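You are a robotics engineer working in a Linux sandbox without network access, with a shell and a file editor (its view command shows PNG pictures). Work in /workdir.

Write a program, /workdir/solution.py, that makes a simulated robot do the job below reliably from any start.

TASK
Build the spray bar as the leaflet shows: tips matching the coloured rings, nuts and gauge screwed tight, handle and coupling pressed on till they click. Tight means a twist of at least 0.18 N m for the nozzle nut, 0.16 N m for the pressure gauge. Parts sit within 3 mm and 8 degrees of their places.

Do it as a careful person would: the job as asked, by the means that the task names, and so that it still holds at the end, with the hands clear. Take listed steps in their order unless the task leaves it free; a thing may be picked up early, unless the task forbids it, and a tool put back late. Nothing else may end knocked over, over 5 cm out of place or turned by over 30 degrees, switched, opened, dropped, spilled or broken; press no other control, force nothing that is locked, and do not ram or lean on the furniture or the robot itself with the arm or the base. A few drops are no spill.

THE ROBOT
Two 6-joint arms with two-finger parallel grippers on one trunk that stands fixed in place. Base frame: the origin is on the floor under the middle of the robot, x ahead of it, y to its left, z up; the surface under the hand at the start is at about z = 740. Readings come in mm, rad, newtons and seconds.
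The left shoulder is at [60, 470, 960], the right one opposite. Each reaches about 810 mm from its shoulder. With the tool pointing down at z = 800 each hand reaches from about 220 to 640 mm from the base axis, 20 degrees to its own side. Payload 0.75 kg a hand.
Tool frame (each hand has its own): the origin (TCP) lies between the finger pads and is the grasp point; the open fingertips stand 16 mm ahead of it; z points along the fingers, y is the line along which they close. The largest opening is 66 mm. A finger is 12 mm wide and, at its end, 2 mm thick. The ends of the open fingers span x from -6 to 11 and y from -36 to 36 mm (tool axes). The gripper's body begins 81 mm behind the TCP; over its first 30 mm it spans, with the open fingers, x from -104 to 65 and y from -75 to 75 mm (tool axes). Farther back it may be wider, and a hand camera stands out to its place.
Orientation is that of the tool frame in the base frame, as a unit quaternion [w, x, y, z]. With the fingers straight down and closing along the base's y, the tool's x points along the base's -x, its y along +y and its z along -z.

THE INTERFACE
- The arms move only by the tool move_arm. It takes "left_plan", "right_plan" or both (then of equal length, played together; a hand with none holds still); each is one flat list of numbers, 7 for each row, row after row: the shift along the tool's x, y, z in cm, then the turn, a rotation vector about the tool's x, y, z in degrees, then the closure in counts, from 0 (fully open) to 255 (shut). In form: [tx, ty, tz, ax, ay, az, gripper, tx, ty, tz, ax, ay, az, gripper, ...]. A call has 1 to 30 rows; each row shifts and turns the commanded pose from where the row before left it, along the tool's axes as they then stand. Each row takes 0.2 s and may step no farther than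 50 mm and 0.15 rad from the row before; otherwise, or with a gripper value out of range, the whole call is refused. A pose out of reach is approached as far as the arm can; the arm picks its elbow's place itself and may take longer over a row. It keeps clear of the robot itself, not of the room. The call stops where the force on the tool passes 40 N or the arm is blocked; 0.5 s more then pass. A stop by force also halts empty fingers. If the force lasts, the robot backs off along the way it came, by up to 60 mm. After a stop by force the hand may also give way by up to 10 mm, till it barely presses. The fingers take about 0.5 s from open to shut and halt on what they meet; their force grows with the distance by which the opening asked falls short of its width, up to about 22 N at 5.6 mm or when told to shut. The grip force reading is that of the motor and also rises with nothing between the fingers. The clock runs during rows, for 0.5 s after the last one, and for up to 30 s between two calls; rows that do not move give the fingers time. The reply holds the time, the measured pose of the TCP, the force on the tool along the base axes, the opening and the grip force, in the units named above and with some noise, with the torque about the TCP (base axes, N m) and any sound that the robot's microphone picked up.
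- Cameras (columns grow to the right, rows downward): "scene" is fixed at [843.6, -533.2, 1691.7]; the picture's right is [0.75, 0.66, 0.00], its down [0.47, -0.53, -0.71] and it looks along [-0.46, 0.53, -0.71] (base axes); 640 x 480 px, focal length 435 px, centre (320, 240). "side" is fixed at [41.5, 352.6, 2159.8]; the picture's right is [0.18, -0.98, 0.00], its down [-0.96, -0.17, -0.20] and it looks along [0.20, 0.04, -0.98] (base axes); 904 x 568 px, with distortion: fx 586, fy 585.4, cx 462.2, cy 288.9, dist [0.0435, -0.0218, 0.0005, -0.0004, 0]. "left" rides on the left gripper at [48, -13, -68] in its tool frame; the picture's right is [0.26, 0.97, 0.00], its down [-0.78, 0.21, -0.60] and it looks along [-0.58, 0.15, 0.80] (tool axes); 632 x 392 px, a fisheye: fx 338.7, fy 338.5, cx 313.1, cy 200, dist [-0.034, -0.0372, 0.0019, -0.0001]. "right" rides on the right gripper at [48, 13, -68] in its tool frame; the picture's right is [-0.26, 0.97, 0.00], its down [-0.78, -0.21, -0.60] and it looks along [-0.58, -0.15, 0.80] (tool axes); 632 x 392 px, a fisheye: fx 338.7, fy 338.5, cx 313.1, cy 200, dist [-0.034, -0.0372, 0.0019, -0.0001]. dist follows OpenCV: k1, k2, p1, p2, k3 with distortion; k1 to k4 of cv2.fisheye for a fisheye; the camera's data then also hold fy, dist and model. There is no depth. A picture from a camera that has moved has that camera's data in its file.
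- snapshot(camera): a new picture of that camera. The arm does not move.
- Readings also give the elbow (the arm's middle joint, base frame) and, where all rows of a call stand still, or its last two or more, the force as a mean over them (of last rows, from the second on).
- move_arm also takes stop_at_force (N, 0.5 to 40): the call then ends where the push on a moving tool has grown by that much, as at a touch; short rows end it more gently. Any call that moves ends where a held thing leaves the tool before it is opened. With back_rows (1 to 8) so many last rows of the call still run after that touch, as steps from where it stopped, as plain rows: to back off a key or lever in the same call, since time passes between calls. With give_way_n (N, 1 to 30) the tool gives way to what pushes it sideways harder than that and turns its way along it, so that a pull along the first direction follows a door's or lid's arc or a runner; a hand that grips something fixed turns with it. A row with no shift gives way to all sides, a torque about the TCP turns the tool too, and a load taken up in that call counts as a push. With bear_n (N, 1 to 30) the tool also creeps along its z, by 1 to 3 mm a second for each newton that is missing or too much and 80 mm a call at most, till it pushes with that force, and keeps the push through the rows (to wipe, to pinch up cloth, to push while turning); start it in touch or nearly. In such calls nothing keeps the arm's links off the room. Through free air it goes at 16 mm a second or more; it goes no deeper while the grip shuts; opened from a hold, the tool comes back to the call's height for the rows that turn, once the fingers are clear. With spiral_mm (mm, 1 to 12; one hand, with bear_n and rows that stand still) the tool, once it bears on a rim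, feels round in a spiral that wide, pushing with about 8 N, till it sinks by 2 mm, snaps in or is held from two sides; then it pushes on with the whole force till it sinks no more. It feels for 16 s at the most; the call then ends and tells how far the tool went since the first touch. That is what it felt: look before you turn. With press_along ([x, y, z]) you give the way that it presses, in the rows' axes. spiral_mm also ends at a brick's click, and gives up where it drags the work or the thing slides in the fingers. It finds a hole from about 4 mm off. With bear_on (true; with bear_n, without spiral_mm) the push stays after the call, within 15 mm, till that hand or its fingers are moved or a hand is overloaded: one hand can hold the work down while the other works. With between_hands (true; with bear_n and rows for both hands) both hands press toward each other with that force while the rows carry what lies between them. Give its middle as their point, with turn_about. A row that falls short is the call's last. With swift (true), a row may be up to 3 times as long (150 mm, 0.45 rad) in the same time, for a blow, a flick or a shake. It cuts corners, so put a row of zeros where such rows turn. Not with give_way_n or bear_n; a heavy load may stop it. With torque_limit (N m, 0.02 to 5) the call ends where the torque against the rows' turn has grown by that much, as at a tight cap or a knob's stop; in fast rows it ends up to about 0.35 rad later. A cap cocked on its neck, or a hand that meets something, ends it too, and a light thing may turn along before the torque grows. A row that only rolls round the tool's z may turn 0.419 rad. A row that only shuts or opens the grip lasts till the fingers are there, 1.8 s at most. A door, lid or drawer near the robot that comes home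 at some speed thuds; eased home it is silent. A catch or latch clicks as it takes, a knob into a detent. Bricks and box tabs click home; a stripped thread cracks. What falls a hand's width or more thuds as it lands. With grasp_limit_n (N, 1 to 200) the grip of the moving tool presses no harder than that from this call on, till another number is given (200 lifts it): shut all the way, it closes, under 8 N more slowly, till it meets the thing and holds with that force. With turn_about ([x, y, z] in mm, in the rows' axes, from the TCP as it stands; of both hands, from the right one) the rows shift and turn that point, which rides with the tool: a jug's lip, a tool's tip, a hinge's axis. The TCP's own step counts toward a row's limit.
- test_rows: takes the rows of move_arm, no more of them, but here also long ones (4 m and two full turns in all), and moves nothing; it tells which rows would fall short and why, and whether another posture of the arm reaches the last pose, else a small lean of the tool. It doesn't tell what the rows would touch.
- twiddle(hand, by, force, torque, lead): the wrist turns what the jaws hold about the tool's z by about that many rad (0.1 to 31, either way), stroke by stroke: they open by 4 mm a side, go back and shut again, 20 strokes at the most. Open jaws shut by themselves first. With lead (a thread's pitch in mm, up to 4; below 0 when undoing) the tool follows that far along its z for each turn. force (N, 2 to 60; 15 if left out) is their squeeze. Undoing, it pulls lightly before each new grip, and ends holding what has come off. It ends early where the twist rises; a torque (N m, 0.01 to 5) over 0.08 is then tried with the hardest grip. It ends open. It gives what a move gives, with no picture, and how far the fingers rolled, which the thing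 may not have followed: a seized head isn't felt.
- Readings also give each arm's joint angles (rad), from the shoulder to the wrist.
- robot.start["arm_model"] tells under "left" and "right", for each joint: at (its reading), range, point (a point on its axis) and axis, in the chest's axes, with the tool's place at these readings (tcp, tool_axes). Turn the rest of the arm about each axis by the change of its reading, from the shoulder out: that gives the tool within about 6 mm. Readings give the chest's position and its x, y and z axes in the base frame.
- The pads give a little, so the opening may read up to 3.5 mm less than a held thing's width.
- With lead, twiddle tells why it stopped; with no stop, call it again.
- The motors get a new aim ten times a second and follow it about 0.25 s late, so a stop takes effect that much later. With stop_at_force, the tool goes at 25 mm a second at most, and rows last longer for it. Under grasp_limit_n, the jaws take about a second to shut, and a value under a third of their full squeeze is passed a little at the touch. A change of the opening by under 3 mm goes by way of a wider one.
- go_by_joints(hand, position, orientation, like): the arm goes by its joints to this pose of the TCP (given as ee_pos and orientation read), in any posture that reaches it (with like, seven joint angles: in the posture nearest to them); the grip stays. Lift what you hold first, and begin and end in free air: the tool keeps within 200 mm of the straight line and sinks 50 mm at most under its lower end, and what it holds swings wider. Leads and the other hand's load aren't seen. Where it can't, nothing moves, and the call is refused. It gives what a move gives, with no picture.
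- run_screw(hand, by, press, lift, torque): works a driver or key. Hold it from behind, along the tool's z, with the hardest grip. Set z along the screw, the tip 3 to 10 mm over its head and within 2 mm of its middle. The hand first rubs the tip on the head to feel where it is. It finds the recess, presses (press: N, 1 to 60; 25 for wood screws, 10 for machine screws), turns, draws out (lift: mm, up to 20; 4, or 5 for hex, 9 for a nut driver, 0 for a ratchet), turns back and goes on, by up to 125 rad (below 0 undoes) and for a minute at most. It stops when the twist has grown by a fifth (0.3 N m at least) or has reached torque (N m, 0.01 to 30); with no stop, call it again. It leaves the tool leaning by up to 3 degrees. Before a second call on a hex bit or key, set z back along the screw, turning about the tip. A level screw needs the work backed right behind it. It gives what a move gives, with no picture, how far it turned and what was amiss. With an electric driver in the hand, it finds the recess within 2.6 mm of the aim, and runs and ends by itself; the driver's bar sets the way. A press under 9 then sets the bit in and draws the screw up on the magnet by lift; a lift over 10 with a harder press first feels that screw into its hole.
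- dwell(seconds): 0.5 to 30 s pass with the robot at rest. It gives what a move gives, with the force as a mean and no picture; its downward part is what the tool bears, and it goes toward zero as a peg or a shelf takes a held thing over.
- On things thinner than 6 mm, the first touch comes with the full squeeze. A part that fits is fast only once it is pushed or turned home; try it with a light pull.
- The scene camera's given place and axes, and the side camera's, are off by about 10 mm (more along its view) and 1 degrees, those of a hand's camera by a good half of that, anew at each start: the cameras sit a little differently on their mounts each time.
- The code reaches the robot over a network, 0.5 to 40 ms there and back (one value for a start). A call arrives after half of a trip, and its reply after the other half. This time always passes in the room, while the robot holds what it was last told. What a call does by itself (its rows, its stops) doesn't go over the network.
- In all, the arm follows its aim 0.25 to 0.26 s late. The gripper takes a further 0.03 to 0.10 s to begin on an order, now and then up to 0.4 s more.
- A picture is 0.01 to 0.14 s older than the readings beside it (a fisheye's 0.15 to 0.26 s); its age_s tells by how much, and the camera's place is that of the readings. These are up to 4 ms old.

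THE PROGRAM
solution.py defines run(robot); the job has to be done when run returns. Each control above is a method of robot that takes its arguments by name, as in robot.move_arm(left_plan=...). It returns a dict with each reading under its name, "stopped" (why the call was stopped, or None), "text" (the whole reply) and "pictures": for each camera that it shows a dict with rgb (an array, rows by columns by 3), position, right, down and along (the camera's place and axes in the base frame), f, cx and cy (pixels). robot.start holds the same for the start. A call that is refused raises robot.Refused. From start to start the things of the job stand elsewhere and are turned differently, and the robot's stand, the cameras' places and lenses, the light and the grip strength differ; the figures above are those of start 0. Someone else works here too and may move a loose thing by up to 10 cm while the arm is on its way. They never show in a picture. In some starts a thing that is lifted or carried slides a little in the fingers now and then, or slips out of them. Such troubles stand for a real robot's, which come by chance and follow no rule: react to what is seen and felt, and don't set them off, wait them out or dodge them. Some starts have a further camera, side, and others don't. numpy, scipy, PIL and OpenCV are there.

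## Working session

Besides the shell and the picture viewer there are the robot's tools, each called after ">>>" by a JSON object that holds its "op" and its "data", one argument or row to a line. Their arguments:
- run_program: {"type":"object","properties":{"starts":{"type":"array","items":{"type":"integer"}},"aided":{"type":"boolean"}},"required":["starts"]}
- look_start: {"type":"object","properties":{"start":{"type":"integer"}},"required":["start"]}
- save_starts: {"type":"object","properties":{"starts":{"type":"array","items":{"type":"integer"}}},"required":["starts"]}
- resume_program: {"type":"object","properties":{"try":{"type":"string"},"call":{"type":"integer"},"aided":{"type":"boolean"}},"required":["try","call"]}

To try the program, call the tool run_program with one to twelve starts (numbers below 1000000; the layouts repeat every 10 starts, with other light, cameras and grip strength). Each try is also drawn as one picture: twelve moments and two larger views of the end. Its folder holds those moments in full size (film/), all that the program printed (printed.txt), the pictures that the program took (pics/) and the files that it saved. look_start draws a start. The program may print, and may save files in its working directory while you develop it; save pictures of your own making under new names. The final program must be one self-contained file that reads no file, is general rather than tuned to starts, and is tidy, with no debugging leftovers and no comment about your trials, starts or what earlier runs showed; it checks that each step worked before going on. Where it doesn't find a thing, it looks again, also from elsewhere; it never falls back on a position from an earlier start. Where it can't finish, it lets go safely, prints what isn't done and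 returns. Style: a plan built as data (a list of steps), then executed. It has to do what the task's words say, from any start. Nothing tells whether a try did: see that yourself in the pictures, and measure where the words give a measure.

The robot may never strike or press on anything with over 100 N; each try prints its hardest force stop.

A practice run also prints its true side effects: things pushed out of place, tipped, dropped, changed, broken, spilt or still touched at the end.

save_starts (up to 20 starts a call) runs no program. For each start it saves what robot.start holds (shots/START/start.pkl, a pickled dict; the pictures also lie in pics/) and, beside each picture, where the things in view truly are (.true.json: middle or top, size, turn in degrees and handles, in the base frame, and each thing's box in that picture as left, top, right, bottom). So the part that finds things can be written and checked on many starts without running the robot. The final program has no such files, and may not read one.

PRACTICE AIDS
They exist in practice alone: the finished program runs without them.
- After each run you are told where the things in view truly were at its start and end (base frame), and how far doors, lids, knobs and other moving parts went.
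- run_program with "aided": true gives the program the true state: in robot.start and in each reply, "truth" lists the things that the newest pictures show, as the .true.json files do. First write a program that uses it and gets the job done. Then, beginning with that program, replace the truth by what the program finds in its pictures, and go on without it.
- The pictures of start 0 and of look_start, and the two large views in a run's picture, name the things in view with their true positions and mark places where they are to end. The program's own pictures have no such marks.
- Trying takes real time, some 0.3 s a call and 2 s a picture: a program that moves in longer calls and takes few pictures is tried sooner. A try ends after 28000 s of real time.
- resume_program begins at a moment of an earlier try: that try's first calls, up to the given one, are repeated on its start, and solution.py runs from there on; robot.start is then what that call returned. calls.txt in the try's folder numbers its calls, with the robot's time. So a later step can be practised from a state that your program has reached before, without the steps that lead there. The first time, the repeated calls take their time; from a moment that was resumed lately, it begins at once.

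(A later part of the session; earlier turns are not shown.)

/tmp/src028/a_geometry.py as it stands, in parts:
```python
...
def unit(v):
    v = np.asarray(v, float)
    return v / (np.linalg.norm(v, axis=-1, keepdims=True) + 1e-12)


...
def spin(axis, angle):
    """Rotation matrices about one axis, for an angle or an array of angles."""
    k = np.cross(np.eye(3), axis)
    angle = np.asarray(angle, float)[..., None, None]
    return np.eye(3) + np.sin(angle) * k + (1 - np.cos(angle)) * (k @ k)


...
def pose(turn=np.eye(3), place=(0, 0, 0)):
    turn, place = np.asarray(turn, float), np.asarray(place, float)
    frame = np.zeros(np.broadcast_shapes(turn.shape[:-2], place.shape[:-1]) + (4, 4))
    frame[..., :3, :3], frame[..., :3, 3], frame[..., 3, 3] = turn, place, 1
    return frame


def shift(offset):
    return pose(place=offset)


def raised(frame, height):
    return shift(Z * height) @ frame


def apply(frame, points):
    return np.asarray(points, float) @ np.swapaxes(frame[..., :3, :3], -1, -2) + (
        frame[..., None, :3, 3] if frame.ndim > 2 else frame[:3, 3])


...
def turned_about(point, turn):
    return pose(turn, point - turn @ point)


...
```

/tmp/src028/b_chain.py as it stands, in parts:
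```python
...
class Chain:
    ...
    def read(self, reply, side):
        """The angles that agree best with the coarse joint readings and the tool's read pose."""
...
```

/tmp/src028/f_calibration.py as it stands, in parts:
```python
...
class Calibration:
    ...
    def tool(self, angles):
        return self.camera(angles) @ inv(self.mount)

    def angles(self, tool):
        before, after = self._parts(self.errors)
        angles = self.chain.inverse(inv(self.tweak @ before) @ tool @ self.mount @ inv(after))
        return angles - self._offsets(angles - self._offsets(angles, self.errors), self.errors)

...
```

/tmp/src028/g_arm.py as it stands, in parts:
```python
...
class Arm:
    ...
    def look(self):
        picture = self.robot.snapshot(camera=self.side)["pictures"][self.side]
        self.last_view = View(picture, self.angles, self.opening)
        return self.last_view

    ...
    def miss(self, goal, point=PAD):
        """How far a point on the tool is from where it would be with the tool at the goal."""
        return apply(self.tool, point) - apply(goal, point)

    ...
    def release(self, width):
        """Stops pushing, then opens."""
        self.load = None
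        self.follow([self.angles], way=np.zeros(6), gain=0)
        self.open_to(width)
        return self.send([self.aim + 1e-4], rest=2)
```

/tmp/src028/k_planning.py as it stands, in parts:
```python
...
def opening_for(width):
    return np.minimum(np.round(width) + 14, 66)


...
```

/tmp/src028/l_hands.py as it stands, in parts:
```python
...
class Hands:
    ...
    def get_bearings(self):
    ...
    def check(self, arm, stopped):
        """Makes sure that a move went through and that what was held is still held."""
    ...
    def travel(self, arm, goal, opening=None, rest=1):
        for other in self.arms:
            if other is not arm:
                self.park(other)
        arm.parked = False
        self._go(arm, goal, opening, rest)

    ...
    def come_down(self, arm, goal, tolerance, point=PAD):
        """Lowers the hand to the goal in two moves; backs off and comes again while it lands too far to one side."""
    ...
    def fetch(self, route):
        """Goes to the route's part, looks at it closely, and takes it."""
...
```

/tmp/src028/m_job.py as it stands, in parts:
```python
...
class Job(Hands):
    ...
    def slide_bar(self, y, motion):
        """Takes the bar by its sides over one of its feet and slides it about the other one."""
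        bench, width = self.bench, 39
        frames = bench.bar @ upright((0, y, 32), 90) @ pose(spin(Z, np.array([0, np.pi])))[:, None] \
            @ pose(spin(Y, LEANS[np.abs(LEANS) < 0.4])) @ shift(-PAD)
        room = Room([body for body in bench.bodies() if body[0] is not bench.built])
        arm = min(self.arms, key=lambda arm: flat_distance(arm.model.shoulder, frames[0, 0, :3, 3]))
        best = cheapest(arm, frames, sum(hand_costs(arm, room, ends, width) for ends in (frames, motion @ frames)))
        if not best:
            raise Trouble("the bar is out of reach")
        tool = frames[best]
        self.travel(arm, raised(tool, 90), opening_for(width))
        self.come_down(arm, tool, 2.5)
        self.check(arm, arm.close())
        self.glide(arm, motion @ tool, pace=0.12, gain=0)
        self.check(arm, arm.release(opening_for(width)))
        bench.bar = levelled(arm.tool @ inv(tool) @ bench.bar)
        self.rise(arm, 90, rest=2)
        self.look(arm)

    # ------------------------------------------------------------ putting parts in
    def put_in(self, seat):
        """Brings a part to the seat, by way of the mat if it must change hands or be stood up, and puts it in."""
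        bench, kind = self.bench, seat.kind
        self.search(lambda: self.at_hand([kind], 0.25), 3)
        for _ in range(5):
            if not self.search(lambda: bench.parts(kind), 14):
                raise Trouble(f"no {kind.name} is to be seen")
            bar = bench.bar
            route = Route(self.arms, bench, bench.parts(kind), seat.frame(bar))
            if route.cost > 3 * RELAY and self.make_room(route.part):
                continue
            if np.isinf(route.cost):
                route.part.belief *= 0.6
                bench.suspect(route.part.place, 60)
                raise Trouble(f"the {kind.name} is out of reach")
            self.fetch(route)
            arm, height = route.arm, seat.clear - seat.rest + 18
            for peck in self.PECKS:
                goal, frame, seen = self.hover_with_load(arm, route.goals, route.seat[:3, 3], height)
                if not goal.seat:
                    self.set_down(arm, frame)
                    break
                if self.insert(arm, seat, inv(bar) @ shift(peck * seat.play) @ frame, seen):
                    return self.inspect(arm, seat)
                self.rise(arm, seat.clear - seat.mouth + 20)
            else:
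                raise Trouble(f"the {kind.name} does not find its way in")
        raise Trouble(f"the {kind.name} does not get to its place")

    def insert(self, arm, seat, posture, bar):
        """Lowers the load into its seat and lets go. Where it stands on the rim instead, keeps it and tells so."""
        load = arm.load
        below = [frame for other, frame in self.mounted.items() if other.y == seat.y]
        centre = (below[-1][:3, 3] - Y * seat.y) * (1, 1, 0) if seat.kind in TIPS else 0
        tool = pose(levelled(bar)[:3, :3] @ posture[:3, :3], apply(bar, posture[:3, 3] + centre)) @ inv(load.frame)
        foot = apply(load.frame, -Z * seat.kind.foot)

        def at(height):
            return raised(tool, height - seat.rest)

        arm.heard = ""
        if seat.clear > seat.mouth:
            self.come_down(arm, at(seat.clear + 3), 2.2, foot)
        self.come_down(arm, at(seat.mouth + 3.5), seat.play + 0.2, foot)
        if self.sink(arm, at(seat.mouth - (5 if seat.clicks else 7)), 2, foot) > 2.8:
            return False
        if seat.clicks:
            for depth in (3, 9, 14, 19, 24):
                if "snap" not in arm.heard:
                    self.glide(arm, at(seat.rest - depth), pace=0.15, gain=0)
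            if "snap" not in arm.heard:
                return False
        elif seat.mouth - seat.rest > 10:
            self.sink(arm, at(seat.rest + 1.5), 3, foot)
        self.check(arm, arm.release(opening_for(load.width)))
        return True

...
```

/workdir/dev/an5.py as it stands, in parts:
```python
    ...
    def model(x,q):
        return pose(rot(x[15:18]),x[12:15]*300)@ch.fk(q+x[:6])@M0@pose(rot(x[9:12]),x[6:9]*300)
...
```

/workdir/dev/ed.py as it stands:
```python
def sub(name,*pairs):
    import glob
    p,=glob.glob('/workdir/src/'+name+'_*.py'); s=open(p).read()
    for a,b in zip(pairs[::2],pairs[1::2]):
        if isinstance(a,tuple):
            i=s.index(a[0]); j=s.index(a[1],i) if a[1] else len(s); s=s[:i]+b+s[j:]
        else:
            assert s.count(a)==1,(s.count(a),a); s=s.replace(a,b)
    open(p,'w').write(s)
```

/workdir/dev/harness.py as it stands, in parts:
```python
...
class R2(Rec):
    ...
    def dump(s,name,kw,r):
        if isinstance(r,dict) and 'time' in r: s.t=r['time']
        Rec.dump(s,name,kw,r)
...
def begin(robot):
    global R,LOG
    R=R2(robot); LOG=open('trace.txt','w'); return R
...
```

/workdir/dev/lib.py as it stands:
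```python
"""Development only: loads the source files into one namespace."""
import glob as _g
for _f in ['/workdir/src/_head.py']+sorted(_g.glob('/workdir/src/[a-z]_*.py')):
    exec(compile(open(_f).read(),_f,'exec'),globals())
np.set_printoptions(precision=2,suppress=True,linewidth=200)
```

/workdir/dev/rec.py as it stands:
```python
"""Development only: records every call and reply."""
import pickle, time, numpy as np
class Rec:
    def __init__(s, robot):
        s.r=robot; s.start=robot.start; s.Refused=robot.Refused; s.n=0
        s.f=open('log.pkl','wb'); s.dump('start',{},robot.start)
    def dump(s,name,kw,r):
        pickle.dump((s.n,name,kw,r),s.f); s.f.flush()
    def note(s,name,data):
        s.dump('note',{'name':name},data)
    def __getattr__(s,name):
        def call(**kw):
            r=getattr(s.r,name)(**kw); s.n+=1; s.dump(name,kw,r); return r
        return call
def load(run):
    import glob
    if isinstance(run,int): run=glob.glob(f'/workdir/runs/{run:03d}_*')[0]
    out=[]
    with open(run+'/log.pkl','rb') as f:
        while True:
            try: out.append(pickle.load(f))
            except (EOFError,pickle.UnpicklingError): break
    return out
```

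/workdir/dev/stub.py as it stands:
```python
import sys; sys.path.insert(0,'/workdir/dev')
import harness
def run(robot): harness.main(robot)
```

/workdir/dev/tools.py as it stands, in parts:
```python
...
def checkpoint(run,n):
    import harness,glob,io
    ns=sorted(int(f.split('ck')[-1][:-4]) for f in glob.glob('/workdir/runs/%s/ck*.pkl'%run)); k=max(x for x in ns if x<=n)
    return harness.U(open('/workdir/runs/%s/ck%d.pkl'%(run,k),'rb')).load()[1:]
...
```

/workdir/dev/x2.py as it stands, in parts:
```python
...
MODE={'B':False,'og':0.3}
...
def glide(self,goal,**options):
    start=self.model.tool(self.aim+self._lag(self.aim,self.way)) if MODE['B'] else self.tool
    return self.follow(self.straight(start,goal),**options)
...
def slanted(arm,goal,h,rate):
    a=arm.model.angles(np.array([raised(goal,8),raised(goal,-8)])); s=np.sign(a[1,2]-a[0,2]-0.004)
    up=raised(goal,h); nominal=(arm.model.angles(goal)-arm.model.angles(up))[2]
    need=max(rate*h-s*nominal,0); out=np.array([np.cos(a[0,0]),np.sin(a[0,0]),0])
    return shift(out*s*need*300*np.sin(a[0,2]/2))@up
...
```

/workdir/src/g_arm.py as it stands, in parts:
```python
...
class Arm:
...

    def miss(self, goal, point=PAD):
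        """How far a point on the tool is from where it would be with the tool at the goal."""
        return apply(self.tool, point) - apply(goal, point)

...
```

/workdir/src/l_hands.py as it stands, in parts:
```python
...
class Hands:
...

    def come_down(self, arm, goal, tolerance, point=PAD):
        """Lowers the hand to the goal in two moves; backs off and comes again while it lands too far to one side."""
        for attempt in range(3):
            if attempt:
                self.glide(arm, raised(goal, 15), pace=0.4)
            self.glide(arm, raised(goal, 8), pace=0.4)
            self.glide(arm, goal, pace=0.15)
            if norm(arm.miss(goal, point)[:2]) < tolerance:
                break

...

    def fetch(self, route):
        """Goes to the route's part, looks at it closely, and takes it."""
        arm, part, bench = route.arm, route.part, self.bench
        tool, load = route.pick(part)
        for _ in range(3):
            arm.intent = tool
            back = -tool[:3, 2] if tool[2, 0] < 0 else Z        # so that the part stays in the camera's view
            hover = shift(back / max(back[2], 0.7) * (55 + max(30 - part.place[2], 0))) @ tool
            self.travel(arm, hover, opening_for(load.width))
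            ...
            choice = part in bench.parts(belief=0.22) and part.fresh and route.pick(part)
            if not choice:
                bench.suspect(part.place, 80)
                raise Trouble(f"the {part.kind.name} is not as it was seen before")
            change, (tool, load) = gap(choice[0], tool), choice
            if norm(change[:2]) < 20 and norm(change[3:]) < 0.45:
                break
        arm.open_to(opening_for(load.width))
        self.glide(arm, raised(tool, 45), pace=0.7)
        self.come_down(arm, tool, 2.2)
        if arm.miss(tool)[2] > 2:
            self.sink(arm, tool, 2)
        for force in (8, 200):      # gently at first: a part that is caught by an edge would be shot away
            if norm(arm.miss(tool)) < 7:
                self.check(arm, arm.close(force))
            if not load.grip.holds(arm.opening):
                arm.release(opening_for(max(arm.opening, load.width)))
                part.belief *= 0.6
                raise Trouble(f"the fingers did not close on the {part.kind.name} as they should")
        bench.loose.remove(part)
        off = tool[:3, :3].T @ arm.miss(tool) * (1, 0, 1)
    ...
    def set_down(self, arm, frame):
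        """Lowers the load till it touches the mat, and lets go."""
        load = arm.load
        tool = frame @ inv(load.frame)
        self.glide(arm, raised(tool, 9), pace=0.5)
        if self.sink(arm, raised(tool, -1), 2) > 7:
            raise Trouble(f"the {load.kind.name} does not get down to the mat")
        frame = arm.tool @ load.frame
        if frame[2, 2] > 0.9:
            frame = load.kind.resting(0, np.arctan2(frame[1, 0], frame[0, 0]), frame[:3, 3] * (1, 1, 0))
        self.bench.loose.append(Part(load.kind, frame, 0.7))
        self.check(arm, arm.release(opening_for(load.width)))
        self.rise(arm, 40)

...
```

>>> {"op": "resume_program", "data": {
  "try": "028_start51",
  "call": 13
}}

```text
start 51: the program ran to its end; ended at 621 s after 400 calls; force stops 0; side effects: none; picture: runs/030_start51/film.png
truly, at the start (base frame, mm): nozzle strainer middle [398.0, 362.0, 764.0], turned 109.0 degrees; red spray tip middle [616.0, 7.0, 759.0], turned 15.0 degrees; nozzle strainer middle [399.0, 459.0, 756.0], turned 32.0 degrees; yellow spray tip middle [353.0, -351.0, 759.0], turned -123.0 degrees; nozzle strainer middle [438.0, 7.0, 764.0], turned 101.0 degrees; blue spray tip middle [318.0, -190.0, 759.0], turned -80.0 degrees; nozzle strainer middle [342.0, 270.0, 764.0], turned -167.0 degrees; yellow spray tip middle [423.0, -35.0, 759.0], turned -20.0 degrees; nozzle strainer middle [596.0, 213.0, 764.0], turned -70.0 degrees; red spray tip middle [392.0, -97.0, 759.0], turned -23.0 degrees; nozzle nut middle [675.0, 178.0, 752.0], turned 45.0 degrees; nozzle nut middle [432.0, 302.0, 760.0], turned -144.0 degrees; nozzle nut middle [357.0, 95.0, 760.0], turned -19.0 degrees; nozzle nut middle [695.0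, 256.0, 752.0], turned 89.0 degrees; nozzle nut middle [523.0, 378.0, 760.0], turned -177.0 degrees; pressure gauge middle [589.0, -481.0, 771.0], turned 81.0 degrees
truly, at the end (base frame, mm): nozzle strainer middle [398.0, 362.0, 764.0], turned 109.0 degrees; red spray tip middle [616.0, 7.0, 759.0], turned 15.0 degrees; nozzle strainer middle [399.0, 459.0, 756.0], turned 32.0 degrees; yellow spray tip middle [353.0, -351.0, 759.0], turned -123.0 degrees; nozzle strainer middle [438.0, 7.0, 764.0], turned 101.0 degrees; blue spray tip middle [318.0, -190.0, 759.0], turned -80.0 degrees; nozzle strainer middle [342.0, 270.0, 764.0], turned -167.0 degrees; yellow spray tip middle [423.0, -35.0, 759.0], turned -20.0 degrees; nozzle strainer middle [596.0, 213.0, 764.0], turned -70.0 degrees; red spray tip middle [392.0, -97.0, 759.0], turned -23.0 degrees; nozzle nut middle [675.0, 178.0, 752.0], turned 45.0 degrees; nozzle nut middle [432.0, 302.0, 760.0], turned -144.0 degrees; nozzle nut middle [357.0, 95.0, 760.0], turned -19.0 degrees; nozzle nut middle [695.0, 256.0, 752.0], turned 89.0 degrees; nozzle nut middle [523.0, 378.0, 760.0], turned -177.0 degrees; pressure gauge middle [589.0, -481.0, 771.0], turned 81.0 degrees
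far pick [246.9 405.3  52. ] lean 49 [22.8 55.7] [0.]
  A mean [-0.4 -0.7 -0.2  0.9  0.   0.9] rms [1.1 1.3 0.9 1.4 0.2 2.1] max [1.6 2.3 1.6 2.7 0.4 4.4]
  B mean [ 0.6  0.2 -0.3  0.4 -0.4  0.8] rms [2.  0.7 3.2 2.  0.7 3.4] max [3.8 1.1 5.9 3.  0.9 5.4]
  C mean [ 0.2  0.4  0.3  0.  -0.3 -0.4] rms [1.3 0.9 3.3 2.1 1.1 4.2] max [2.1 1.5 6.3 3.7 2.1 8.1]
  D mean [ 0.3  0.5  0.   0.5  0.9 -0.2] rms [1.  0.8 2.3 0.6 1.  0.8] max [1.5 1.5 4.5 1.1 1.5 1.2]
far seat [205.9 440.4 107. ] lean 31 [39.4 56.8] [0.]
  A mean [-0.9 -0.  -2.7  0.6  0.4  1.2] rms [1.1 0.7 3.2 1.  1.2 2. ] max [1.7 0.9 4.8 1.8 2.1 4.2]
  B mean [ 0.4 -0.5  0.7 -0.4 -0.   0.2] rms [1.  0.9 3.3 0.8 0.8 2.3] max [2.  1.6 5.6 1.8 1.3 4.4]
  C mean [-0.1  0.2 -0.9 -0.1  0.1  0.5] rms [0.5 0.6 1.1 0.3 0.4 1.2] max [0.7 1.3 2.1 0.5 0.6 1.9]
  D mean [-0.3 -0.3 -1.8  0.3 -0.3  0.1] rms [0.8 0.7 2.8 0.4 0.8 0.7] max [1.3 0.9 5.3 0.5 1.1 1.3]
near pick [-32.4 509.8  52. ] lean 5 [ 86.4 156.5] [1.2]
  A mean [ 0.7  0.3  0.3 -0.9 -0.1 -0.3] rms [1.5 0.8 0.7 1.2 0.7 0.5] max [3.  1.  1.3 2.2 1.  1. ]
  B mean [-0.3  0.2  0.1  0.6 -0.4  0.4] rms [0.9 0.6 0.9 1.4 0.5 0.9] max [1.8 0.8 1.4 2.7 0.7 1.9]
  C mean [ 0.2  0.  -0.4 -0.   0.4 -0.1] rms [0.6 0.4 0.7 0.8 0.7 1. ] max [1.3 0.6 1.5 1.6 1.3 1.6]
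  D mean [-0.1 -0.4 -0.4  0.2 -0.5  0. ] rms [0.4 0.9 0.8 0.6 1.2 0.5] max [0.7 1.2 1.2 1.  1.6 0.9]
mid seat [ 77.3 487.2 112. ] lean 5 [58.6 82.4] [0.]
  A mean [-0.1  0.7 -0.9 -0.4  0.5 -0.5] rms [0.5 1.5 1.7 1.3 0.6 2.6] max [0.9 2.4 3.7 2.4 1.1 4. ]
  B mean [-0.5  0.1 -1.5  0.3  0.3  1.5] rms [0.9 0.5 2.  0.6 1.  1.8] max [1.6 0.9 3.9 1.  1.4 2.7]
  C mean [ 0.2 -0.4 -0.1 -0.2  0.2 -0.2] rms [0.4 0.6 1.1 0.5 0.6 1.7] max [0.7 1.2 2.3 0.8 1.  2.8]
  D mean [ 0.1  0.  -0.4  0.1 -0.6  0.6] rms [0.7 1.  0.9 0.3 0.9 0.8] max [1.1 1.7 1.7 0.5 1.6 1.4]
```

```bash
cd /workdir; cat > dev/x3.py <<'E'
from x2 import *
def tilted(arm,goal,h,k):
    p=apply(goal,PAD); out=unit((p-arm.model.shoulder)*(1,1,0))
    return raised(turned_about(p,spin(np.cross(out,Z),k*h))@goal,h)
def run(robot):
    R=begin(robot); job=Job(R); job.get_bearings()
    arm=job.arms[1]; rng=np.random.default_rng(int(robot.start['left_ee_pos'][2]*10)); np.set_printoptions(precision=1)
    P={'far pick':([-.12,.3,.56,-.5,.55,.55],40),'far seat':([-.12,.4,.56,-.16,.9,.39],95),'near pick':([-.1,1.0,1.5,0,1.07,.5],40),'mid seat':([-.12,.6,.8,0,1.4,1.],100)}
    out={}
    for name,(q,z) in P.items():
        goal=arm.model.tool(np.array(q)); goal=pose(goal[:3,:3],goal[:3,3]*(1,1,0)+Z*(z+12))
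        print(name,[1000*(arm.model.angles(goal)-arm.model.angles(tilted(arm,goal,10,k)))[[1,2,4]] for k in (0,.0017,.003)])
        res=out[name]={}
        for k in range(5):
            for v in 'ADHIJ':
                MODE['B']=v not in 'AJ'
                arm.glide(shift(rng.uniform(-20,20,3)*(1,1,.3)+(-25,0,85))@goal,pace=1) if k or v!='A' else job.travel(arm,raised(goal,85),27)
                end=raised(goal,-10)
                if v=='A': arm.glide(raised(goal,45),pace=.7); arm.glide(raised(goal,8),pace=.4); arm.glide(goal,pace=.15)
                elif v=='D': arm.glide(slanted(arm,goal,45,.0015),pace=.7); arm.glide(slanted(arm,goal,14,.0015),pace=.15); arm.glide(goal,pace=.15,gain=0)
                else:
                    c=.003 if v=='I' else .0017; end=tilted(arm,goal,-10,c)
                    arm.glide(tilted(arm,goal,40,c),pace=.7); arm.glide(tilted(arm,goal,12,c),pace=.2); arm.glide(goal,pace=.15,gain=0)
                m=arm.miss(goal); arm.glide(end,pace=.12,gain=0); res.setdefault(v,[]).append(np.r_[m,arm.miss(end)])
    pickle.dump(out,open('res.pkl','wb'))
E
cat > solution.py <<'E'
import sys; sys.path.insert(0,'/workdir/dev')
from x3 import run
E
cat > dev/x3s.py <<'E'
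import pickle,sys,glob,numpy as np
np.set_printoptions(precision=1,suppress=True)
O=[pickle.load(open(f,'rb')) for f in glob.glob('/workdir/runs/%s_*/res.pkl'%sys.argv[1])]
for name in O[0]:
    print(name)
    for v in O[0][name]:
        r=np.vstack([o[name][v] for o in O]); print(' ',v,'mean',r.mean(0),'rms',np.sqrt((r**2).mean(0)),'max',np.abs(r).max(0))
E
cd dev; python - <<'E'
from x3 import *
import harness
from tools import checkpoint
job,_=checkpoint('028_start51',13); arm=job.arms[1]
for q in ([-.12,.3,.56,-.5,.55,.55],[-.1,1.0,1.5,0,1.07,.5]):
    goal=arm.model.tool(np.array(q)); print([1000*(arm.model.angles(goal)-arm.model.angles(tilted(arm,goal,10,k)))[[1,2,4]] for k in (0,.0017,.003)],arm.model.angles(tilted(arm,goal,40,.003)))
E
```

```text
[array([-14.98,   4.4 , -17.83]), array([-25.34, -25.52,  15.49]), array([-32.51, -47.02,  40.11])] [-0.12  0.42  0.72 -0.67  0.41  0.74]
[array([-15.06,  13.35, -28.27]), array([-25.5 ,  -3.82,  -4.72]), array([-33.39, -16.9 ,  13.33])] [-0.1   1.13  1.56  0.01  1.02  0.49]
```

```bash
cd /workdir/dev; python - <<'E'
s=open('x3.py').read()
s=s.replace("""    return raised(turned_about(p,spin(np.cross(out,Z),k*h))@goal,h)
""","""    def f(t,h): return raised(turned_about(p,spin(np.cross(out,Z),t))@goal,h)
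    a=arm.model.angles(np.array([goal,f(0,1),f(.001,0)]))[:,2]; span=300*np.sin(a[0]/2)
    return f(h*.001*np.clip((k/span-(a[1]-a[0]))/(a[2]-a[0]),0,5),h)
""").replace("(0,.0017,.003)","(0,.2,.4)").replace("c=.003 if v=='I' else .0017","c=.4 if v=='I' else .2")
open('x3.py','w').write(s)
E
python - <<'E'
from x3 import *
from tools import checkpoint
job,_=checkpoint('028_start51',13); arm=job.arms[1]
for q in ([-.12,.3,.56,-.5,.55,.55],[-.1,1.0,1.5,0,1.07,.5],[-.12,.4,.56,-.16,.9,.39],[-.12,.6,.8,0,1.4,1.]):
    goal=arm.model.tool(np.array(q)); print([(1000*(arm.model.angles(goal)-arm.model.angles(tilted(arm,goal,10,k)))[[1,2,4]],np.degrees(norm(gap(tilted(arm,goal,10,k),goal)[3:])).round(1)) for k in (.2,.4)],arm.model.angles(tilted(arm,goal,40,.4)))
E
```

```text
[(array([-24.49, -23.01,  12.65]), np.float64(0.9)), (array([-32.03, -45.57,  38.43]), np.float64(1.7))] [-0.12  0.41  0.72 -0.66  0.41  0.73]
[(array([-28.78,  -9.24,   2.75]), np.float64(1.3)), (array([-34.62, -18.96,  16.18]), np.float64(1.8))] [-0.1   1.13  1.57  0.01  1.01  0.49]
[(array([-25.95, -22.99,  13.74]), np.float64(1.0)), (array([-35.66, -45.73,  36.9 ]), np.float64(1.5))] [-0.12  0.53  0.72 -0.17  0.76  0.41]
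[(array([-27.1 , -16.3 ,   8.75]), np.float64(1.1)), (array([-36.08, -32.97,  25.96]), np.float64(1.7))] [-0.12  0.74  0.92  0.01  1.3   0.99]
```

>>> {"op": "run_program", "data": {
  "starts": [1,11]
}}

```text
start 1: the program ran to its end; ended at 796 s after 513 calls; force stops 0; side effects: none; picture: runs/031_start1/film.png
truly, at the start (base frame, mm): nozzle strainer middle [398.0, 362.0, 764.0], turned 109.0 degrees; red spray tip middle [616.0, 7.0, 759.0], turned 15.0 degrees; nozzle strainer middle [399.0, 459.0, 756.0], turned 32.0 degrees; yellow spray tip middle [353.0, -351.0, 759.0], turned -123.0 degrees; nozzle strainer middle [438.0, 7.0, 764.0], turned 101.0 degrees; blue spray tip middle [318.0, -190.0, 759.0], turned -80.0 degrees; nozzle strainer middle [342.0, 270.0, 764.0], turned -167.0 degrees; yellow spray tip middle [423.0, -35.0, 759.0], turned -20.0 degrees; nozzle strainer middle [596.0, 213.0, 764.0], turned -70.0 degrees; red spray tip middle [392.0, -97.0, 759.0], turned -23.0 degrees; nozzle nut middle [675.0, 178.0, 752.0], turned 45.0 degrees; nozzle nut middle [432.0, 302.0, 760.0], turned -144.0 degrees; nozzle nut middle [357.0, 95.0, 760.0], turned -19.0 degrees; nozzle nut middle [695.0, 256.0, 752.0], turned 89.0 degrees; nozzle nut middle [523.0, 378.0, 760.0], turned -177.0 degrees; pressure gauge middle [589.0, -481.0, 771.0], turned 81.0 degrees
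truly, at the end (base frame, mm): nozzle strainer middle [398.0, 362.0, 764.0], turned 109.0 degrees; red spray tip middle [616.0, 7.0, 759.0], turned 15.0 degrees; nozzle strainer middle [399.0, 459.0, 756.0], turned 32.0 degrees; yellow spray tip middle [353.0, -351.0, 759.0], turned -123.0 degrees; nozzle strainer middle [438.0, 7.0, 764.0], turned 101.0 degrees; blue spray tip middle [318.0, -190.0, 759.0], turned -80.0 degrees; nozzle strainer middle [342.0, 270.0, 764.0], turned -167.0 degrees; yellow spray tip middle [423.0, -35.0, 759.0], turned -20.0 degrees; nozzle strainer middle [596.0, 213.0, 764.0], turned -70.0 degrees; red spray tip middle [392.0, -97.0, 759.0], turned -23.0 degrees; nozzle nut middle [675.0, 178.0, 752.0], turned 45.0 degrees; nozzle nut middle [432.0, 302.0, 760.0], turned -144.0 degrees; nozzle nut middle [357.0, 95.0, 760.0], turned -19.0 degrees; nozzle nut middle [695.0, 256.0, 752.0], turned 89.0 degrees; nozzle nut middle [528.0, 288.0, 760.0], turned 175.0 degrees; pressure gauge middle [589.0, -481.0, 771.0], turned 81.0 degrees
far pick [array([-19.5,  -4.6, -13.4]), array([-25.4, -23.3,   8.5]), array([-32.4, -46.2,  35.7])]
far seat [array([-15.9,   0.8, -10.8]), array([-26. , -22.9,  13.3]), array([-35.5, -45.5,  37. ])]
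near pick [array([-23.2,   0.5, -19.3]), array([-28.2,  -9. ,  -5.4]), array([-33.1, -18.4,   8.6])]
mid seat [array([-18. ,   0.6, -10.1]), array([-26.9, -15.9,   7.3]), array([-35.5, -32.2,  24.7])]

start 11: the program ran to its end; ended at 779 s after 513 calls; force stops 0; side effects: none; picture: runs/031_start11/film.png
truly, at the start (base frame, mm): nozzle strainer middle [398.0, 362.0, 764.0], turned 109.0 degrees; red spray tip middle [616.0, 7.0, 759.0], turned 15.0 degrees; nozzle strainer middle [399.0, 459.0, 756.0], turned 32.0 degrees; yellow spray tip middle [353.0, -351.0, 759.0], turned -123.0 degrees; nozzle strainer middle [438.0, 7.0, 764.0], turned 101.0 degrees; blue spray tip middle [318.0, -190.0, 759.0], turned -80.0 degrees; nozzle strainer middle [342.0, 270.0, 764.0], turned -167.0 degrees; yellow spray tip middle [423.0, -35.0, 759.0], turned -20.0 degrees; nozzle strainer middle [596.0, 213.0, 764.0], turned -70.0 degrees; red spray tip middle [392.0, -97.0, 759.0], turned -23.0 degrees; nozzle nut middle [675.0, 178.0, 752.0], turned 45.0 degrees; nozzle nut middle [432.0, 302.0, 760.0], turned -144.0 degrees; nozzle nut middle [357.0, 95.0, 760.0], turned -19.0 degrees; nozzle nut middle [695.0, 256.0, 752.0], turned 89.0 degrees; nozzle nut middle [523.0, 378.0, 760.0], turned -177.0 degrees; pressure gauge middle [589.0, -481.0, 771.0], turned 81.0 degrees
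truly, at the end (base frame, mm): nozzle strainer middle [398.0, 362.0, 764.0], turned 109.0 degrees; red spray tip middle [616.0, 7.0, 759.0], turned 15.0 degrees; nozzle strainer middle [399.0, 459.0, 756.0], turned 32.0 degrees; yellow spray tip middle [353.0, -351.0, 759.0], turned -123.0 degrees; nozzle strainer middle [438.0, 7.0, 764.0], turned 101.0 degrees; blue spray tip middle [318.0, -190.0, 759.0], turned -80.0 degrees; nozzle strainer middle [342.0, 270.0, 764.0], turned -167.0 degrees; yellow spray tip middle [423.0, -35.0, 759.0], turned -20.0 degrees; nozzle strainer middle [596.0, 213.0, 764.0], turned -70.0 degrees; red spray tip middle [392.0, -97.0, 759.0], turned -23.0 degrees; nozzle nut middle [675.0, 178.0, 752.0], turned 45.0 degrees; nozzle nut middle [432.0, 302.0, 760.0], turned -144.0 degrees; nozzle nut middle [357.0, 95.0, 760.0], turned -19.0 degrees; nozzle nut middle [695.0, 256.0, 752.0], turned 89.0 degrees; nozzle nut middle [523.0, 378.0, 760.0], turned -177.0 degrees; pressure gauge middle [589.0, -481.0, 771.0], turned 81.0 degrees
far pick [array([-22.5, -11.6,  -9.5]), array([-26.8, -23.6,   2.2]), array([-35. , -47. ,  25.2])]
far seat [array([-15.5,   1. , -11.8]), array([-25.7, -22.2,   9. ]), array([-35.2, -44.1,  29.1])]
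near pick [array([-21.4,   0.5, -19. ]), array([-26.2,  -9. ,  -5.7]), array([-30.9, -18.4,   7.6])]
mid seat [array([-17.2,   0.8, -10.6]), array([-25.8, -15.7,   5.1]), array([-34.2, -31.9,  20.7])]
```

```bash
cd /workdir; python dev/x3s.py 031
```

```text
far pick
  A mean [ 0.2  0.3 -0.1  0.6 -0.3  1.2] rms [1.6 0.7 3.4 1.6 0.9 3.6] max [4.4 1.2 8.  3.4 1.6 6.6]
  D mean [ 0.5 -0.2  0.6  0.4 -0.3  0.3] rms [0.6 0.5 1.  0.7 0.6 0.9] max [1.3 0.8 1.9 1.3 1.  1.4]
  H mean [ 0.1  0.1  0.2 -0.1  0.3 -0.4] rms [0.7 0.6 0.7 0.8 0.9 0.9] max [1.4 0.9 1.3 1.3 2.2 1.9]
  I mean [ 0.3  0.  -0.1  0.6  0.1 -0.1] rms [0.5 0.9 0.5 0.7 0.9 0.5] max [0.9 1.8 1.2 1.1 1.5 0.9]
  J mean [-0.4 -0.4 -0.9 -0.3 -0.1 -0.7] rms [0.7 1.  1.4 0.7 0.5 1.3] max [1.4 2.  2.8 1.2 0.9 2.6]
far seat
  A mean [-0.6 -0.3 -1.3 -0.3 -0.2 -0.1] rms [0.7 1.2 1.8 0.8 0.8 2. ] max [1.4 1.9 2.9 1.5 1.3 3.7]
  D mean [-0.2  0.  -0.8 -0.1 -0.1 -0.2] rms [0.7 0.9 2.6 0.6 0.8 1.8] max [1.6 1.4 4.8 1.2 1.3 4.4]
  H mean [ 0.5  0.7  0.1  0.5  0.4 -0. ] rms [0.7 1.  0.8 0.7 0.8 0.7] max [1.5 2.  1.6 1.3 1.6 1.4]
  I mean [ 0.3  0.3 -0.1  0.5  0.4  0.2] rms [0.4 0.9 0.5 0.8 1.  0.7] max [1.1 1.9 1.2 1.8 1.7 1.2]
  J mean [ 0.2 -0.1  0.1  0.2 -0.3  0.3] rms [0.4 0.7 0.8 0.8 0.5 0.6] max [0.7 1.3 1.3 1.1 0.9 1.1]
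near pick
  A mean [-0.1  0.2 -0.1  0.7 -0.4  0.7] rms [1.4 0.5 0.9 2.  0.7 1.4] max [2.4 1.  1.8 4.3 1.3 2.9]
  D mean [-0.1  0.1 -0.  -0.5  0.1 -0.1] rms [0.5 0.6 0.4 0.7 0.5 0.4] max [0.8 0.9 0.6 1.2 0.8 0.9]
  H mean [ 0.3 -0.5 -0.4  0.6 -1.1  0.1] rms [0.6 0.9 0.5 1.  1.4 0.6] max [1.1 1.5 1.2 1.8 2.4 1.3]
  I mean [ 0.5 -0.2 -0.3  0.3 -0.4 -0.3] rms [0.6 0.6 0.6 0.7 0.5 0.6] max [1.4 1.4 1.1 1.6 1.  1.2]
  J mean [-0.2  0.1 -0.   0.4 -0.1  0.3] rms [1.  1.  0.9 0.8 0.7 0.9] max [1.8 2.2 2.2 1.3 1.3 2. ]
mid seat
  A mean [ 0.4 -0.  -0.2 -0.   0.3 -0.1] rms [1.5 0.9 1.3 1.2 0.9 1.5] max [3.8 1.8 2.5 3.  1.7 2.7]
  D mean [-0.2  0.2 -0.5  0.1  0.2  0.3] rms [0.5 0.9 0.9 0.8 1.  1.3] max [1.1 1.7 1.6 2.1 1.8 3.7]
  H mean [ 0.3 -0.2 -0.   0.   0.1  0.1] rms [0.8 0.7 1.2 0.5 0.8 0.6] max [2.1 1.2 2.1 1.3 1.5 1.5]
  I mean [ 0.3  0.1 -0.2  0.4  0.2  0.1] rms [0.5 0.6 0.7 0.6 0.7 0.8] max [0.9 1.1 1.6 1.3 1.5 1.8]
  J mean [ 0.  -0.1  0.3  0.4  0.3  0. ] rms [0.6 0.8 0.7 0.8 1.2 0.3] max [1.2 1.8 1.6 1.6 2.7 0.7]
```

```bash
cd /workdir/dev; python - <<'E'
from tools import *
import re
for run in ('031_start1','031_start11'):
    L=[e for e in load('/workdir/runs/'+run) if e[1]=='move_arm' and e[0]>13]
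    F=np.array([e[3]['left_force'] for e in L[-500:]]).reshape(4,5,5,5,3)
    for p in range(4): print(run,p,' | '.join('%s %s max z %.1f'%(v,F[p,:,i,3:].mean((0,1)).round(1),F[p,:,i,3:,2].max()) for i,v in enumerate('ADHIJ') if v in 'AIJ'))
E
```

```text
031_start1 0 A [-7.6  0.6  4.2] max z 5.7 | I [-21.4   1.8   4.6] max z 5.2 | J [-20.    1.4   4.7] max z 5.7
031_start1 1 A [-1.   0.1  3.1] max z 4.4 | I [-22.7   2.7   0.4] max z 1.3 | J [-20.2   2.2   0.8] max z 2.5
031_start1 2 A [-0.7  0.1  4.1] max z 5.1 | I [-10.8   0.6   2.4] max z 3.4 | J [-9.5  0.7  3.1] max z 4.2
031_start1 3 A [0.4 0.1 3.3] max z 5.2 | I [-18.5   1.9  -0.2] max z 0.9 | J [-16.6   2.1   0.2] max z 2.4
031_start11 0 A [-13.5   0.7   5.5] max z 7.1 | I [-21.7   1.6   5.1] max z 5.7 | J [-20.1   1.2   5. ] max z 5.5
031_start11 1 A [ 5.  -0.7  2.4] max z 4.5 | I [-22.2   2.8   0.9] max z 1.5 | J [-22.    2.8   1.1] max z 1.8
031_start11 2 A [-2.8  0.2  3.8] max z 5.1 | I [-10.9   0.9   2. ] max z 3.8 | J [-9.2  0.4  3. ] max z 3.7
031_start11 3 A [-1.3  0.3  3.1] max z 5.0 | I [-17.5   1.9  -0. ] max z 1.4 | J [-15.9   1.7   0.6] max z 1.6
```

```bash
cd /workdir; cat > dev/e41.py <<'E'
from ed import sub
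sub('g',"""    def miss(self, goal, point=PAD):
""",'''    def above(self, goal, height, point=PAD):
        """The tool's frame at a height on its way down to a goal.

        On that way the hand slowly tilts about the point. So shoulder and elbow keep moving one way, and their
        friction shifts the hand by a steady amount.
        """
        centre = apply(goal, point)
        axis = np.cross(unit((centre - self.model.shoulder) * (1, 1, 0)), Z)
        return raised(turned_about(centre, spin(axis, 0.0027 * np.clip(height, -8, 35))) @ goal, height)

    def miss(self, goal, point=PAD):
''')
sub('l',("    def come_down(self","    def fetch(self"),'''    def come_down(self, arm, goal, tolerance, height=0, point=PAD):
        """Lowers the hand to a height over the goal, taking aim on the way; comes again while it lands too far off."""
        start, middle, end = (arm.above(goal, height + more, point) for more in (30, 11, 0))
        for _ in range(4):
            self.glide(arm, start, pace=0.6)
            self.glide(arm, middle, pace=0.2)
            self.glide(arm, end, pace=0.15, gain=0)
            if norm(arm.miss(end, point) * (1, 1, 0.8)) < tolerance:
                break

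    def sink(self, arm, goal, height, spare, point=PAD):
        """Lowers the hand till it is near a height over the goal or bears on something. Returns the height left."""
        for extra in (0, 3, 6):
            self.glide(arm, arm.above(goal, height - extra, point), pace=0.12, gain=0)
            left = arm.miss(goal, point)[2] - height
            if left < spare or arm.bears:
                break
        return left

''',
"""            self.look(arm)
            choice = part in""","""            part.merit /= 2
            self.look(arm)
            choice = part in""",
"""        self.glide(arm, raised(tool, 45), pace=0.7)
        self.come_down(arm, tool, 2.2)
        if arm.miss(tool)[2] > 2:
            self.sink(arm, tool, 2)
""","""        self.glide(arm, raised(tool, 50), pace=0.7)
        self.come_down(arm, tool, 2.2)
""",
"                part.belief *= 0.6\n","                part.belief, part.merit = 0.6 * part.belief, 0.0\n",
"""        self.glide(arm, raised(tool, 9), pace=0.5)
        if self.sink(arm, raised(tool, -1), 2) > 7:
""","""        self.glide(arm, arm.above(tool, 30), pace=0.6)
        self.glide(arm, arm.above(tool, 11), pace=0.3)
        if self.sink(arm, tool, -1, 2) > 7:
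""")
sub('m',("        foot = apply(load.frame, -Z * seat.kind.foot)","        self.check(arm, arm.release(opening_for(load.width)))\n        return True"),
'''        foot, depth = apply(load.frame, -Z * seat.kind.foot), seat.mouth - 2 - seat.rest
        entry = raised(tool, depth)
        arm.heard = ""
        self.come_down(arm, entry, seat.play + 0.4, 5.5, foot)
        if self.sink(arm, entry, -3 if seat.clicks else -5, 2, foot) > 2.8:
            return False
        if seat.clicks:
            for push in (3, 9, 14, 19, 24):
                if "snap" not in arm.heard:
                    self.glide(arm, arm.above(entry, -depth - push, foot), pace=0.15, gain=0)
            if "snap" not in arm.heard:
                return False
        elif depth > 8:
            self.sink(arm, entry, 1.5 - depth, 3, foot)
''')
E
cd dev && python e41.py && cd .. && cp dev/stub.py solution.py && sed -n '/def insert/,/def inspect/p' src/m_job.py; grep -h snap runs/02[78]_*/trace.txt | cut -c1-140
```

```text
    def insert(self, arm, seat, posture, bar):
        """Lowers the load into its seat and lets go. Where it stands on the rim instead, keeps it and tells so."""
        load = arm.load
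        below = [frame for other, frame in self.mounted.items() if other.y == seat.y]
        centre = (below[-1][:3, 3] - Y * seat.y) * (1, 1, 0) if seat.kind in TIPS else 0
        tool = pose(levelled(bar)[:3, :3] @ posture[:3, :3], apply(bar, posture[:3, 3] + centre)) @ inv(load.frame)
        foot, depth = apply(load.frame, -Z * seat.kind.foot), seat.mouth - 2 - seat.rest
        entry = raised(tool, depth)
        arm.heard = ""
        self.come_down(arm, entry, seat.play + 0.4, 5.5, foot)
        if self.sink(arm, entry, -3 if seat.clicks else -5, 2, foot) > 2.8:
            return False
        if seat.clicks:
            for push in (3, 9, 14, 19, 24):
                if "snap" not in arm.heard:
                    self.glide(arm, arm.above(entry, -depth - push, foot), pace=0.15, gain=0)
            if "snap" not in arm.heard:
                return False
        elif depth > 8:
            self.sink(arm, entry, 1.5 - depth, 3, foot)
        self.check(arm, arm.release(opening_for(load.width)))
        return True

    def inspect(self, arm, seat):
[680 1152s]   glide to (-0.5 275.5 56.7) miss (1.0 -0.6 13.0) Fz 20.7 w 28.2  heard: snap
[683 1156s]   glide to (0.4 274.7 115.0) miss (-0.8 -0.3 -1.1) Fz -5.2 w 44.2  heard: snap
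[705 1192s]   glide to (-180.0 151.5 50.5) miss (-0.1 0.1 0.4) Fz 2.3 w 30.1  heard: snap
[706 1194s]   glide to (-180.0 151.5 13.5) miss (-2.1 -0.9 -1.0) Fz 4.6 w 30.1  heard: snap
[707 1195s]   glide to (-180.0 151.5 5.5) miss (0.8 -0.8 1.0) Fz 3.6 w 30.1  heard: snap
[710 1200s]   glide to (-178.3 149.6 46.4) miss (-0.8 1.7 -3.5) Fz -6.5 w 15.1  heard: snap
[728 1223s]   glide to (0.9 210.2 67.6) miss (0.1 0.7 3.8) Fz 9.7 w 15.1  heard: snap
[731 1228s]   glide to (1.4 210.5 115.7) miss (0.1 0.8 0.2) Fz -3.8 w 30.1  heard: snap
[733 1231s]   glide to (1.4 211.1 160.7) miss (0.3 -0.3 -2.5) Fz -4.5 w 30.1  heard: snap
[748 1229s]   glide to (-0.0 274.7 61.7) miss (0.6 0.1 9.8) Fz 15.4 w 28.8  heard: snap
[751 1233s]   glide to (0.6 275.1 116.7) miss (0.7 -0.4 -0.6) Fz -6.2 w 43.8  heard: snap
[782 1284s]   glide to (-211.3 128.4 49.6) miss (-0.4 1.5 0.2) Fz 4.4 w 29.7  heard: snap
[783 1286s]   glide to (-211.3 128.4 12.6) miss (0.8 -2.1 0.7) Fz 2.9 w 29.7  heard: snap
[784 1287s]   glide to (-211.3 128.4 4.6) miss (-1.4 0.6 -0.5) Fz 4.5 w 29.7  heard: snap
[787 1291s]   glide to (-212.8 130.0 43.2) miss (1.2 0.0 0.1) Fz -6.2 w 15.2  heard: snap
[793 1300s]   glide to (-0.5 213.2 64.3) miss (0.5 -0.4 2.8) Fz 11.4 w 15.2  heard: snap
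[796 1304s]   glide to (0.6 213.1 112.6) miss (0.8 -0.0 -1.2) Fz -5.5 w 30.1  heard: snap
[798 1306s]   glide to (1.5 213.0 156.1) miss (-0.1 0.3 -0.8) Fz -5.9 w 30.1  heard: snap
[783 1366s]   glide to (-1.7 275.2 53.5) miss (0.7 0.3 13.8) Fz 21.2 w 28.9  heard: snap
[786 1370s]   glide to (-1.5 276.0 112.5) miss (0.8 -1.0 -0.2) Fz -6.0 w 43.7  heard: snap
[810 1408s]   glide to (-211.6 22.8 49.0) miss (-1.1 0.9 -0.4) Fz 4.8 w 29.6  heard: snap
[811 1409s]   glide to (-211.6 22.8 12.0) miss (0.7 -0.7 0.5) Fz 4.2 w 29.6  heard: snap
[812 1411s]   glide to (-211.6 22.8 4.0) miss (0.9 0.3 -0.5) Fz 3.7 w 29.6  heard: snap
[815 1415s]   glide to (-210.8 23.0 42.7) miss (0.2 -0.2 -1.3) Fz -5.8 w 15.2  heard: snap
[824 1428s]   glide to (0.1 212.4 64.4) miss (0.2 1.2 3.6) Fz 7.6 w 15.2  heard: snap
[827 1432s]   glide to (0.7 213.1 113.1) miss (0.6 -0.3 -0.8) Fz -5.8 w 30.0  heard: snap
[829 1434s]   glide to (1.2 212.7 157.5) miss (0.0 -0.7 -0.8) Fz -6.3 w 30.0  heard: snap
```

>>> {"op": "run_program", "data": {
  "starts": [61,47]
}}

```text
start 61: the program ran to its end; ended at 1968 s after 1214 calls; force stops 0; side effects: none; picture: runs/032_start61/film.png
truly, at the start (base frame, mm): nozzle strainer middle [398.0, 362.0, 764.0], turned 109.0 degrees; red spray tip middle [616.0, 7.0, 759.0], turned 15.0 degrees; nozzle strainer middle [399.0, 459.0, 756.0], turned 32.0 degrees; yellow spray tip middle [353.0, -351.0, 759.0], turned -123.0 degrees; nozzle strainer middle [438.0, 7.0, 764.0], turned 101.0 degrees; blue spray tip middle [318.0, -190.0, 759.0], turned -80.0 degrees; nozzle strainer middle [342.0, 270.0, 764.0], turned -167.0 degrees; yellow spray tip middle [423.0, -35.0, 759.0], turned -20.0 degrees; nozzle strainer middle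 [596.0, 213.0, 764.0], turned -70.0 degrees; red spray tip middle [392.0, -97.0, 759.0], turned -23.0 degrees; nozzle nut middle [675.0, 179.0, 752.0], turned 45.0 degrees; nozzle nut middle [432.0, 302.0, 760.0], turned -144.0 degrees; nozzle nut middle [357.0, 95.0, 760.0], turned -19.0 degrees; nozzle nut middle [695.0, 256.0, 752.0], turned 89.0 degrees; nozzle nut middle [523.0, 378.0, 760.0], turned -177.0 degrees; pressure gauge middle [589.0, -481.0, 771.0], turned 81.0 degrees
truly, at the end (base frame, mm): nozzle strainer middle [513.0, -153.0, 818.0], turned 34.0 degrees; red spray tip middle [494.0, 56.0, 840.0], turned -18.0 degrees; nozzle strainer middle [506.0, -83.0, 818.0], turned -32.0 degrees; yellow spray tip middle [500.0, -14.0, 840.0], turned 46.0 degrees; nozzle strainer middle [518.0, -223.0, 818.0], turned 86.0 degrees; blue spray tip middle [506.0, -83.0, 840.0], turned -130.0 degrees; nozzle strainer middle [500.0, -14.0, 818.0], turned 27.0 degrees; yellow spray tip middle [513.0, -153.0, 840.0], turned -24.0 degrees; nozzle strainer middle [494.0, 56.0, 818.0], turned -92.0 degrees; red spray tip middle [518.0, -223.0, 840.0], turned -45.0 degrees; nozzle nut middle [493.0, 56.0, 829.0], turned -2.0 degrees; nozzle nut middle [512.0, -153.0, 829.0], turned 103.0 degrees; nozzle nut middle [518.0, -222.0, 829.0], turned -65.0 degrees; nozzle nut middle [499.0, -13.0, 829.0], turned 75.0 degrees; nozzle nut middle [506.0, -83.0, 829.0], turned 33.0 degrees; pressure gauge middle [537.0, -552.0, 763.0], turned -118.0 degrees
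put a nut on nozzle 3: the nut does not find its way in
put a nut on nozzle 3: the nut does not find its way in
put a nut on nozzle 3: the nut does not find its way in
put the gauge in its port: the gauge slipped out of the fingers
put the gauge in its port: no gauge is to be seen
put the gauge in its port: no gauge is to be seen
put the gauge in its port: no gauge is to be seen
put the gauge in its port: no gauge is to be seen
put the gauge in its port: no gauge is to be seen
put the gauge in its port: no gauge is to be seen
put the gauge in its port: no gauge is to be seen
left: 4 real 3254 s

start 47: the program ran to its end; ended at 1271 s after 743 calls; force stops 0; side effects: none; picture: runs/032_start47/film.png
truly, at the start (base frame, mm): nozzle strainer middle [573.0, 202.0, 764.0], turned -61.0 degrees; red spray tip middle [583.0, -98.0, 759.0], turned 125.0 degrees; nozzle strainer middle [306.0, 298.0, 764.0], turned -95.0 degrees; yellow spray tip middle [331.0, 129.0, 759.0], turned 151.0 degrees; nozzle strainer middle [284.0, 241.0, 764.0], turned -170.0 degrees; blue spray tip middle [554.0, -238.0, 759.0], turned -99.0 degrees; nozzle strainer middle [335.0, -63.0, 764.0], turned 0.0 degrees; yellow spray tip middle [312.0, -461.0, 759.0], turned -176.0 degrees; nozzle strainer middle [357.0, 193.0, 764.0], turned 18.0 degrees; red spray tip middle [370.0, -443.0, 759.0], turned 56.0 degrees; nozzle nut middle [418.0, 358.0, 760.0], turned 63.0 degrees; nozzle nut middle [386.0, 302.0, 760.0], turned -53.0 degrees; nozzle nut middle [550.0, 285.0, 760.0], turned -148.0 degrees; nozzle nut middle [275.0, 169.0, 760.0], turned -76.0 degrees; nozzle nut middle [744.0, 251.0, 752.0], turned 70.0 degrees; pressure gauge middle [621.0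, -399.0, 763.0], turned -178.0 degrees
truly, at the end (base frame, mm): nozzle strainer middle [471.0, -86.0, 818.0], turned -22.0 degrees; red spray tip middle [471.0, 55.0, 840.0], turned 120.0 degrees; nozzle strainer middle [471.0, -16.0, 818.0], turned 22.0 degrees; yellow spray tip middle [471.0, -15.0, 840.0], turned 0.0 degrees; nozzle strainer middle [471.0, -156.0, 818.0], turned 155.0 degrees; blue spray tip middle [471.0, -85.0, 840.0], turned -110.0 degrees; nozzle strainer middle [371.0, -268.0, 756.0], turned 172.0 degrees; yellow spray tip middle [471.0, -155.0, 840.0], turned -140.0 degrees; nozzle strainer middle [471.0, 55.0, 818.0], turned 7.0 degrees; red spray tip middle [505.0, -199.0, 757.0], turned 135.0 degrees; nozzle nut middle [471.0, -85.0, 829.0], turned -162.0 degrees; nozzle nut middle [471.0, -155.0, 829.0], turned -110.0 degrees; nozzle nut middle [471.0, -15.0, 829.0], turned 137.0 degrees; nozzle nut middle [471.0, -225.0, 829.0], turned -108.0 degrees; nozzle nut middle [471.0, 55.0, 829.0], turned 55.0 degrees; pressure gauge middle [471.0, -300.0, 825.0], turned -121.0 degrees
left: 0 real 1994 s
```

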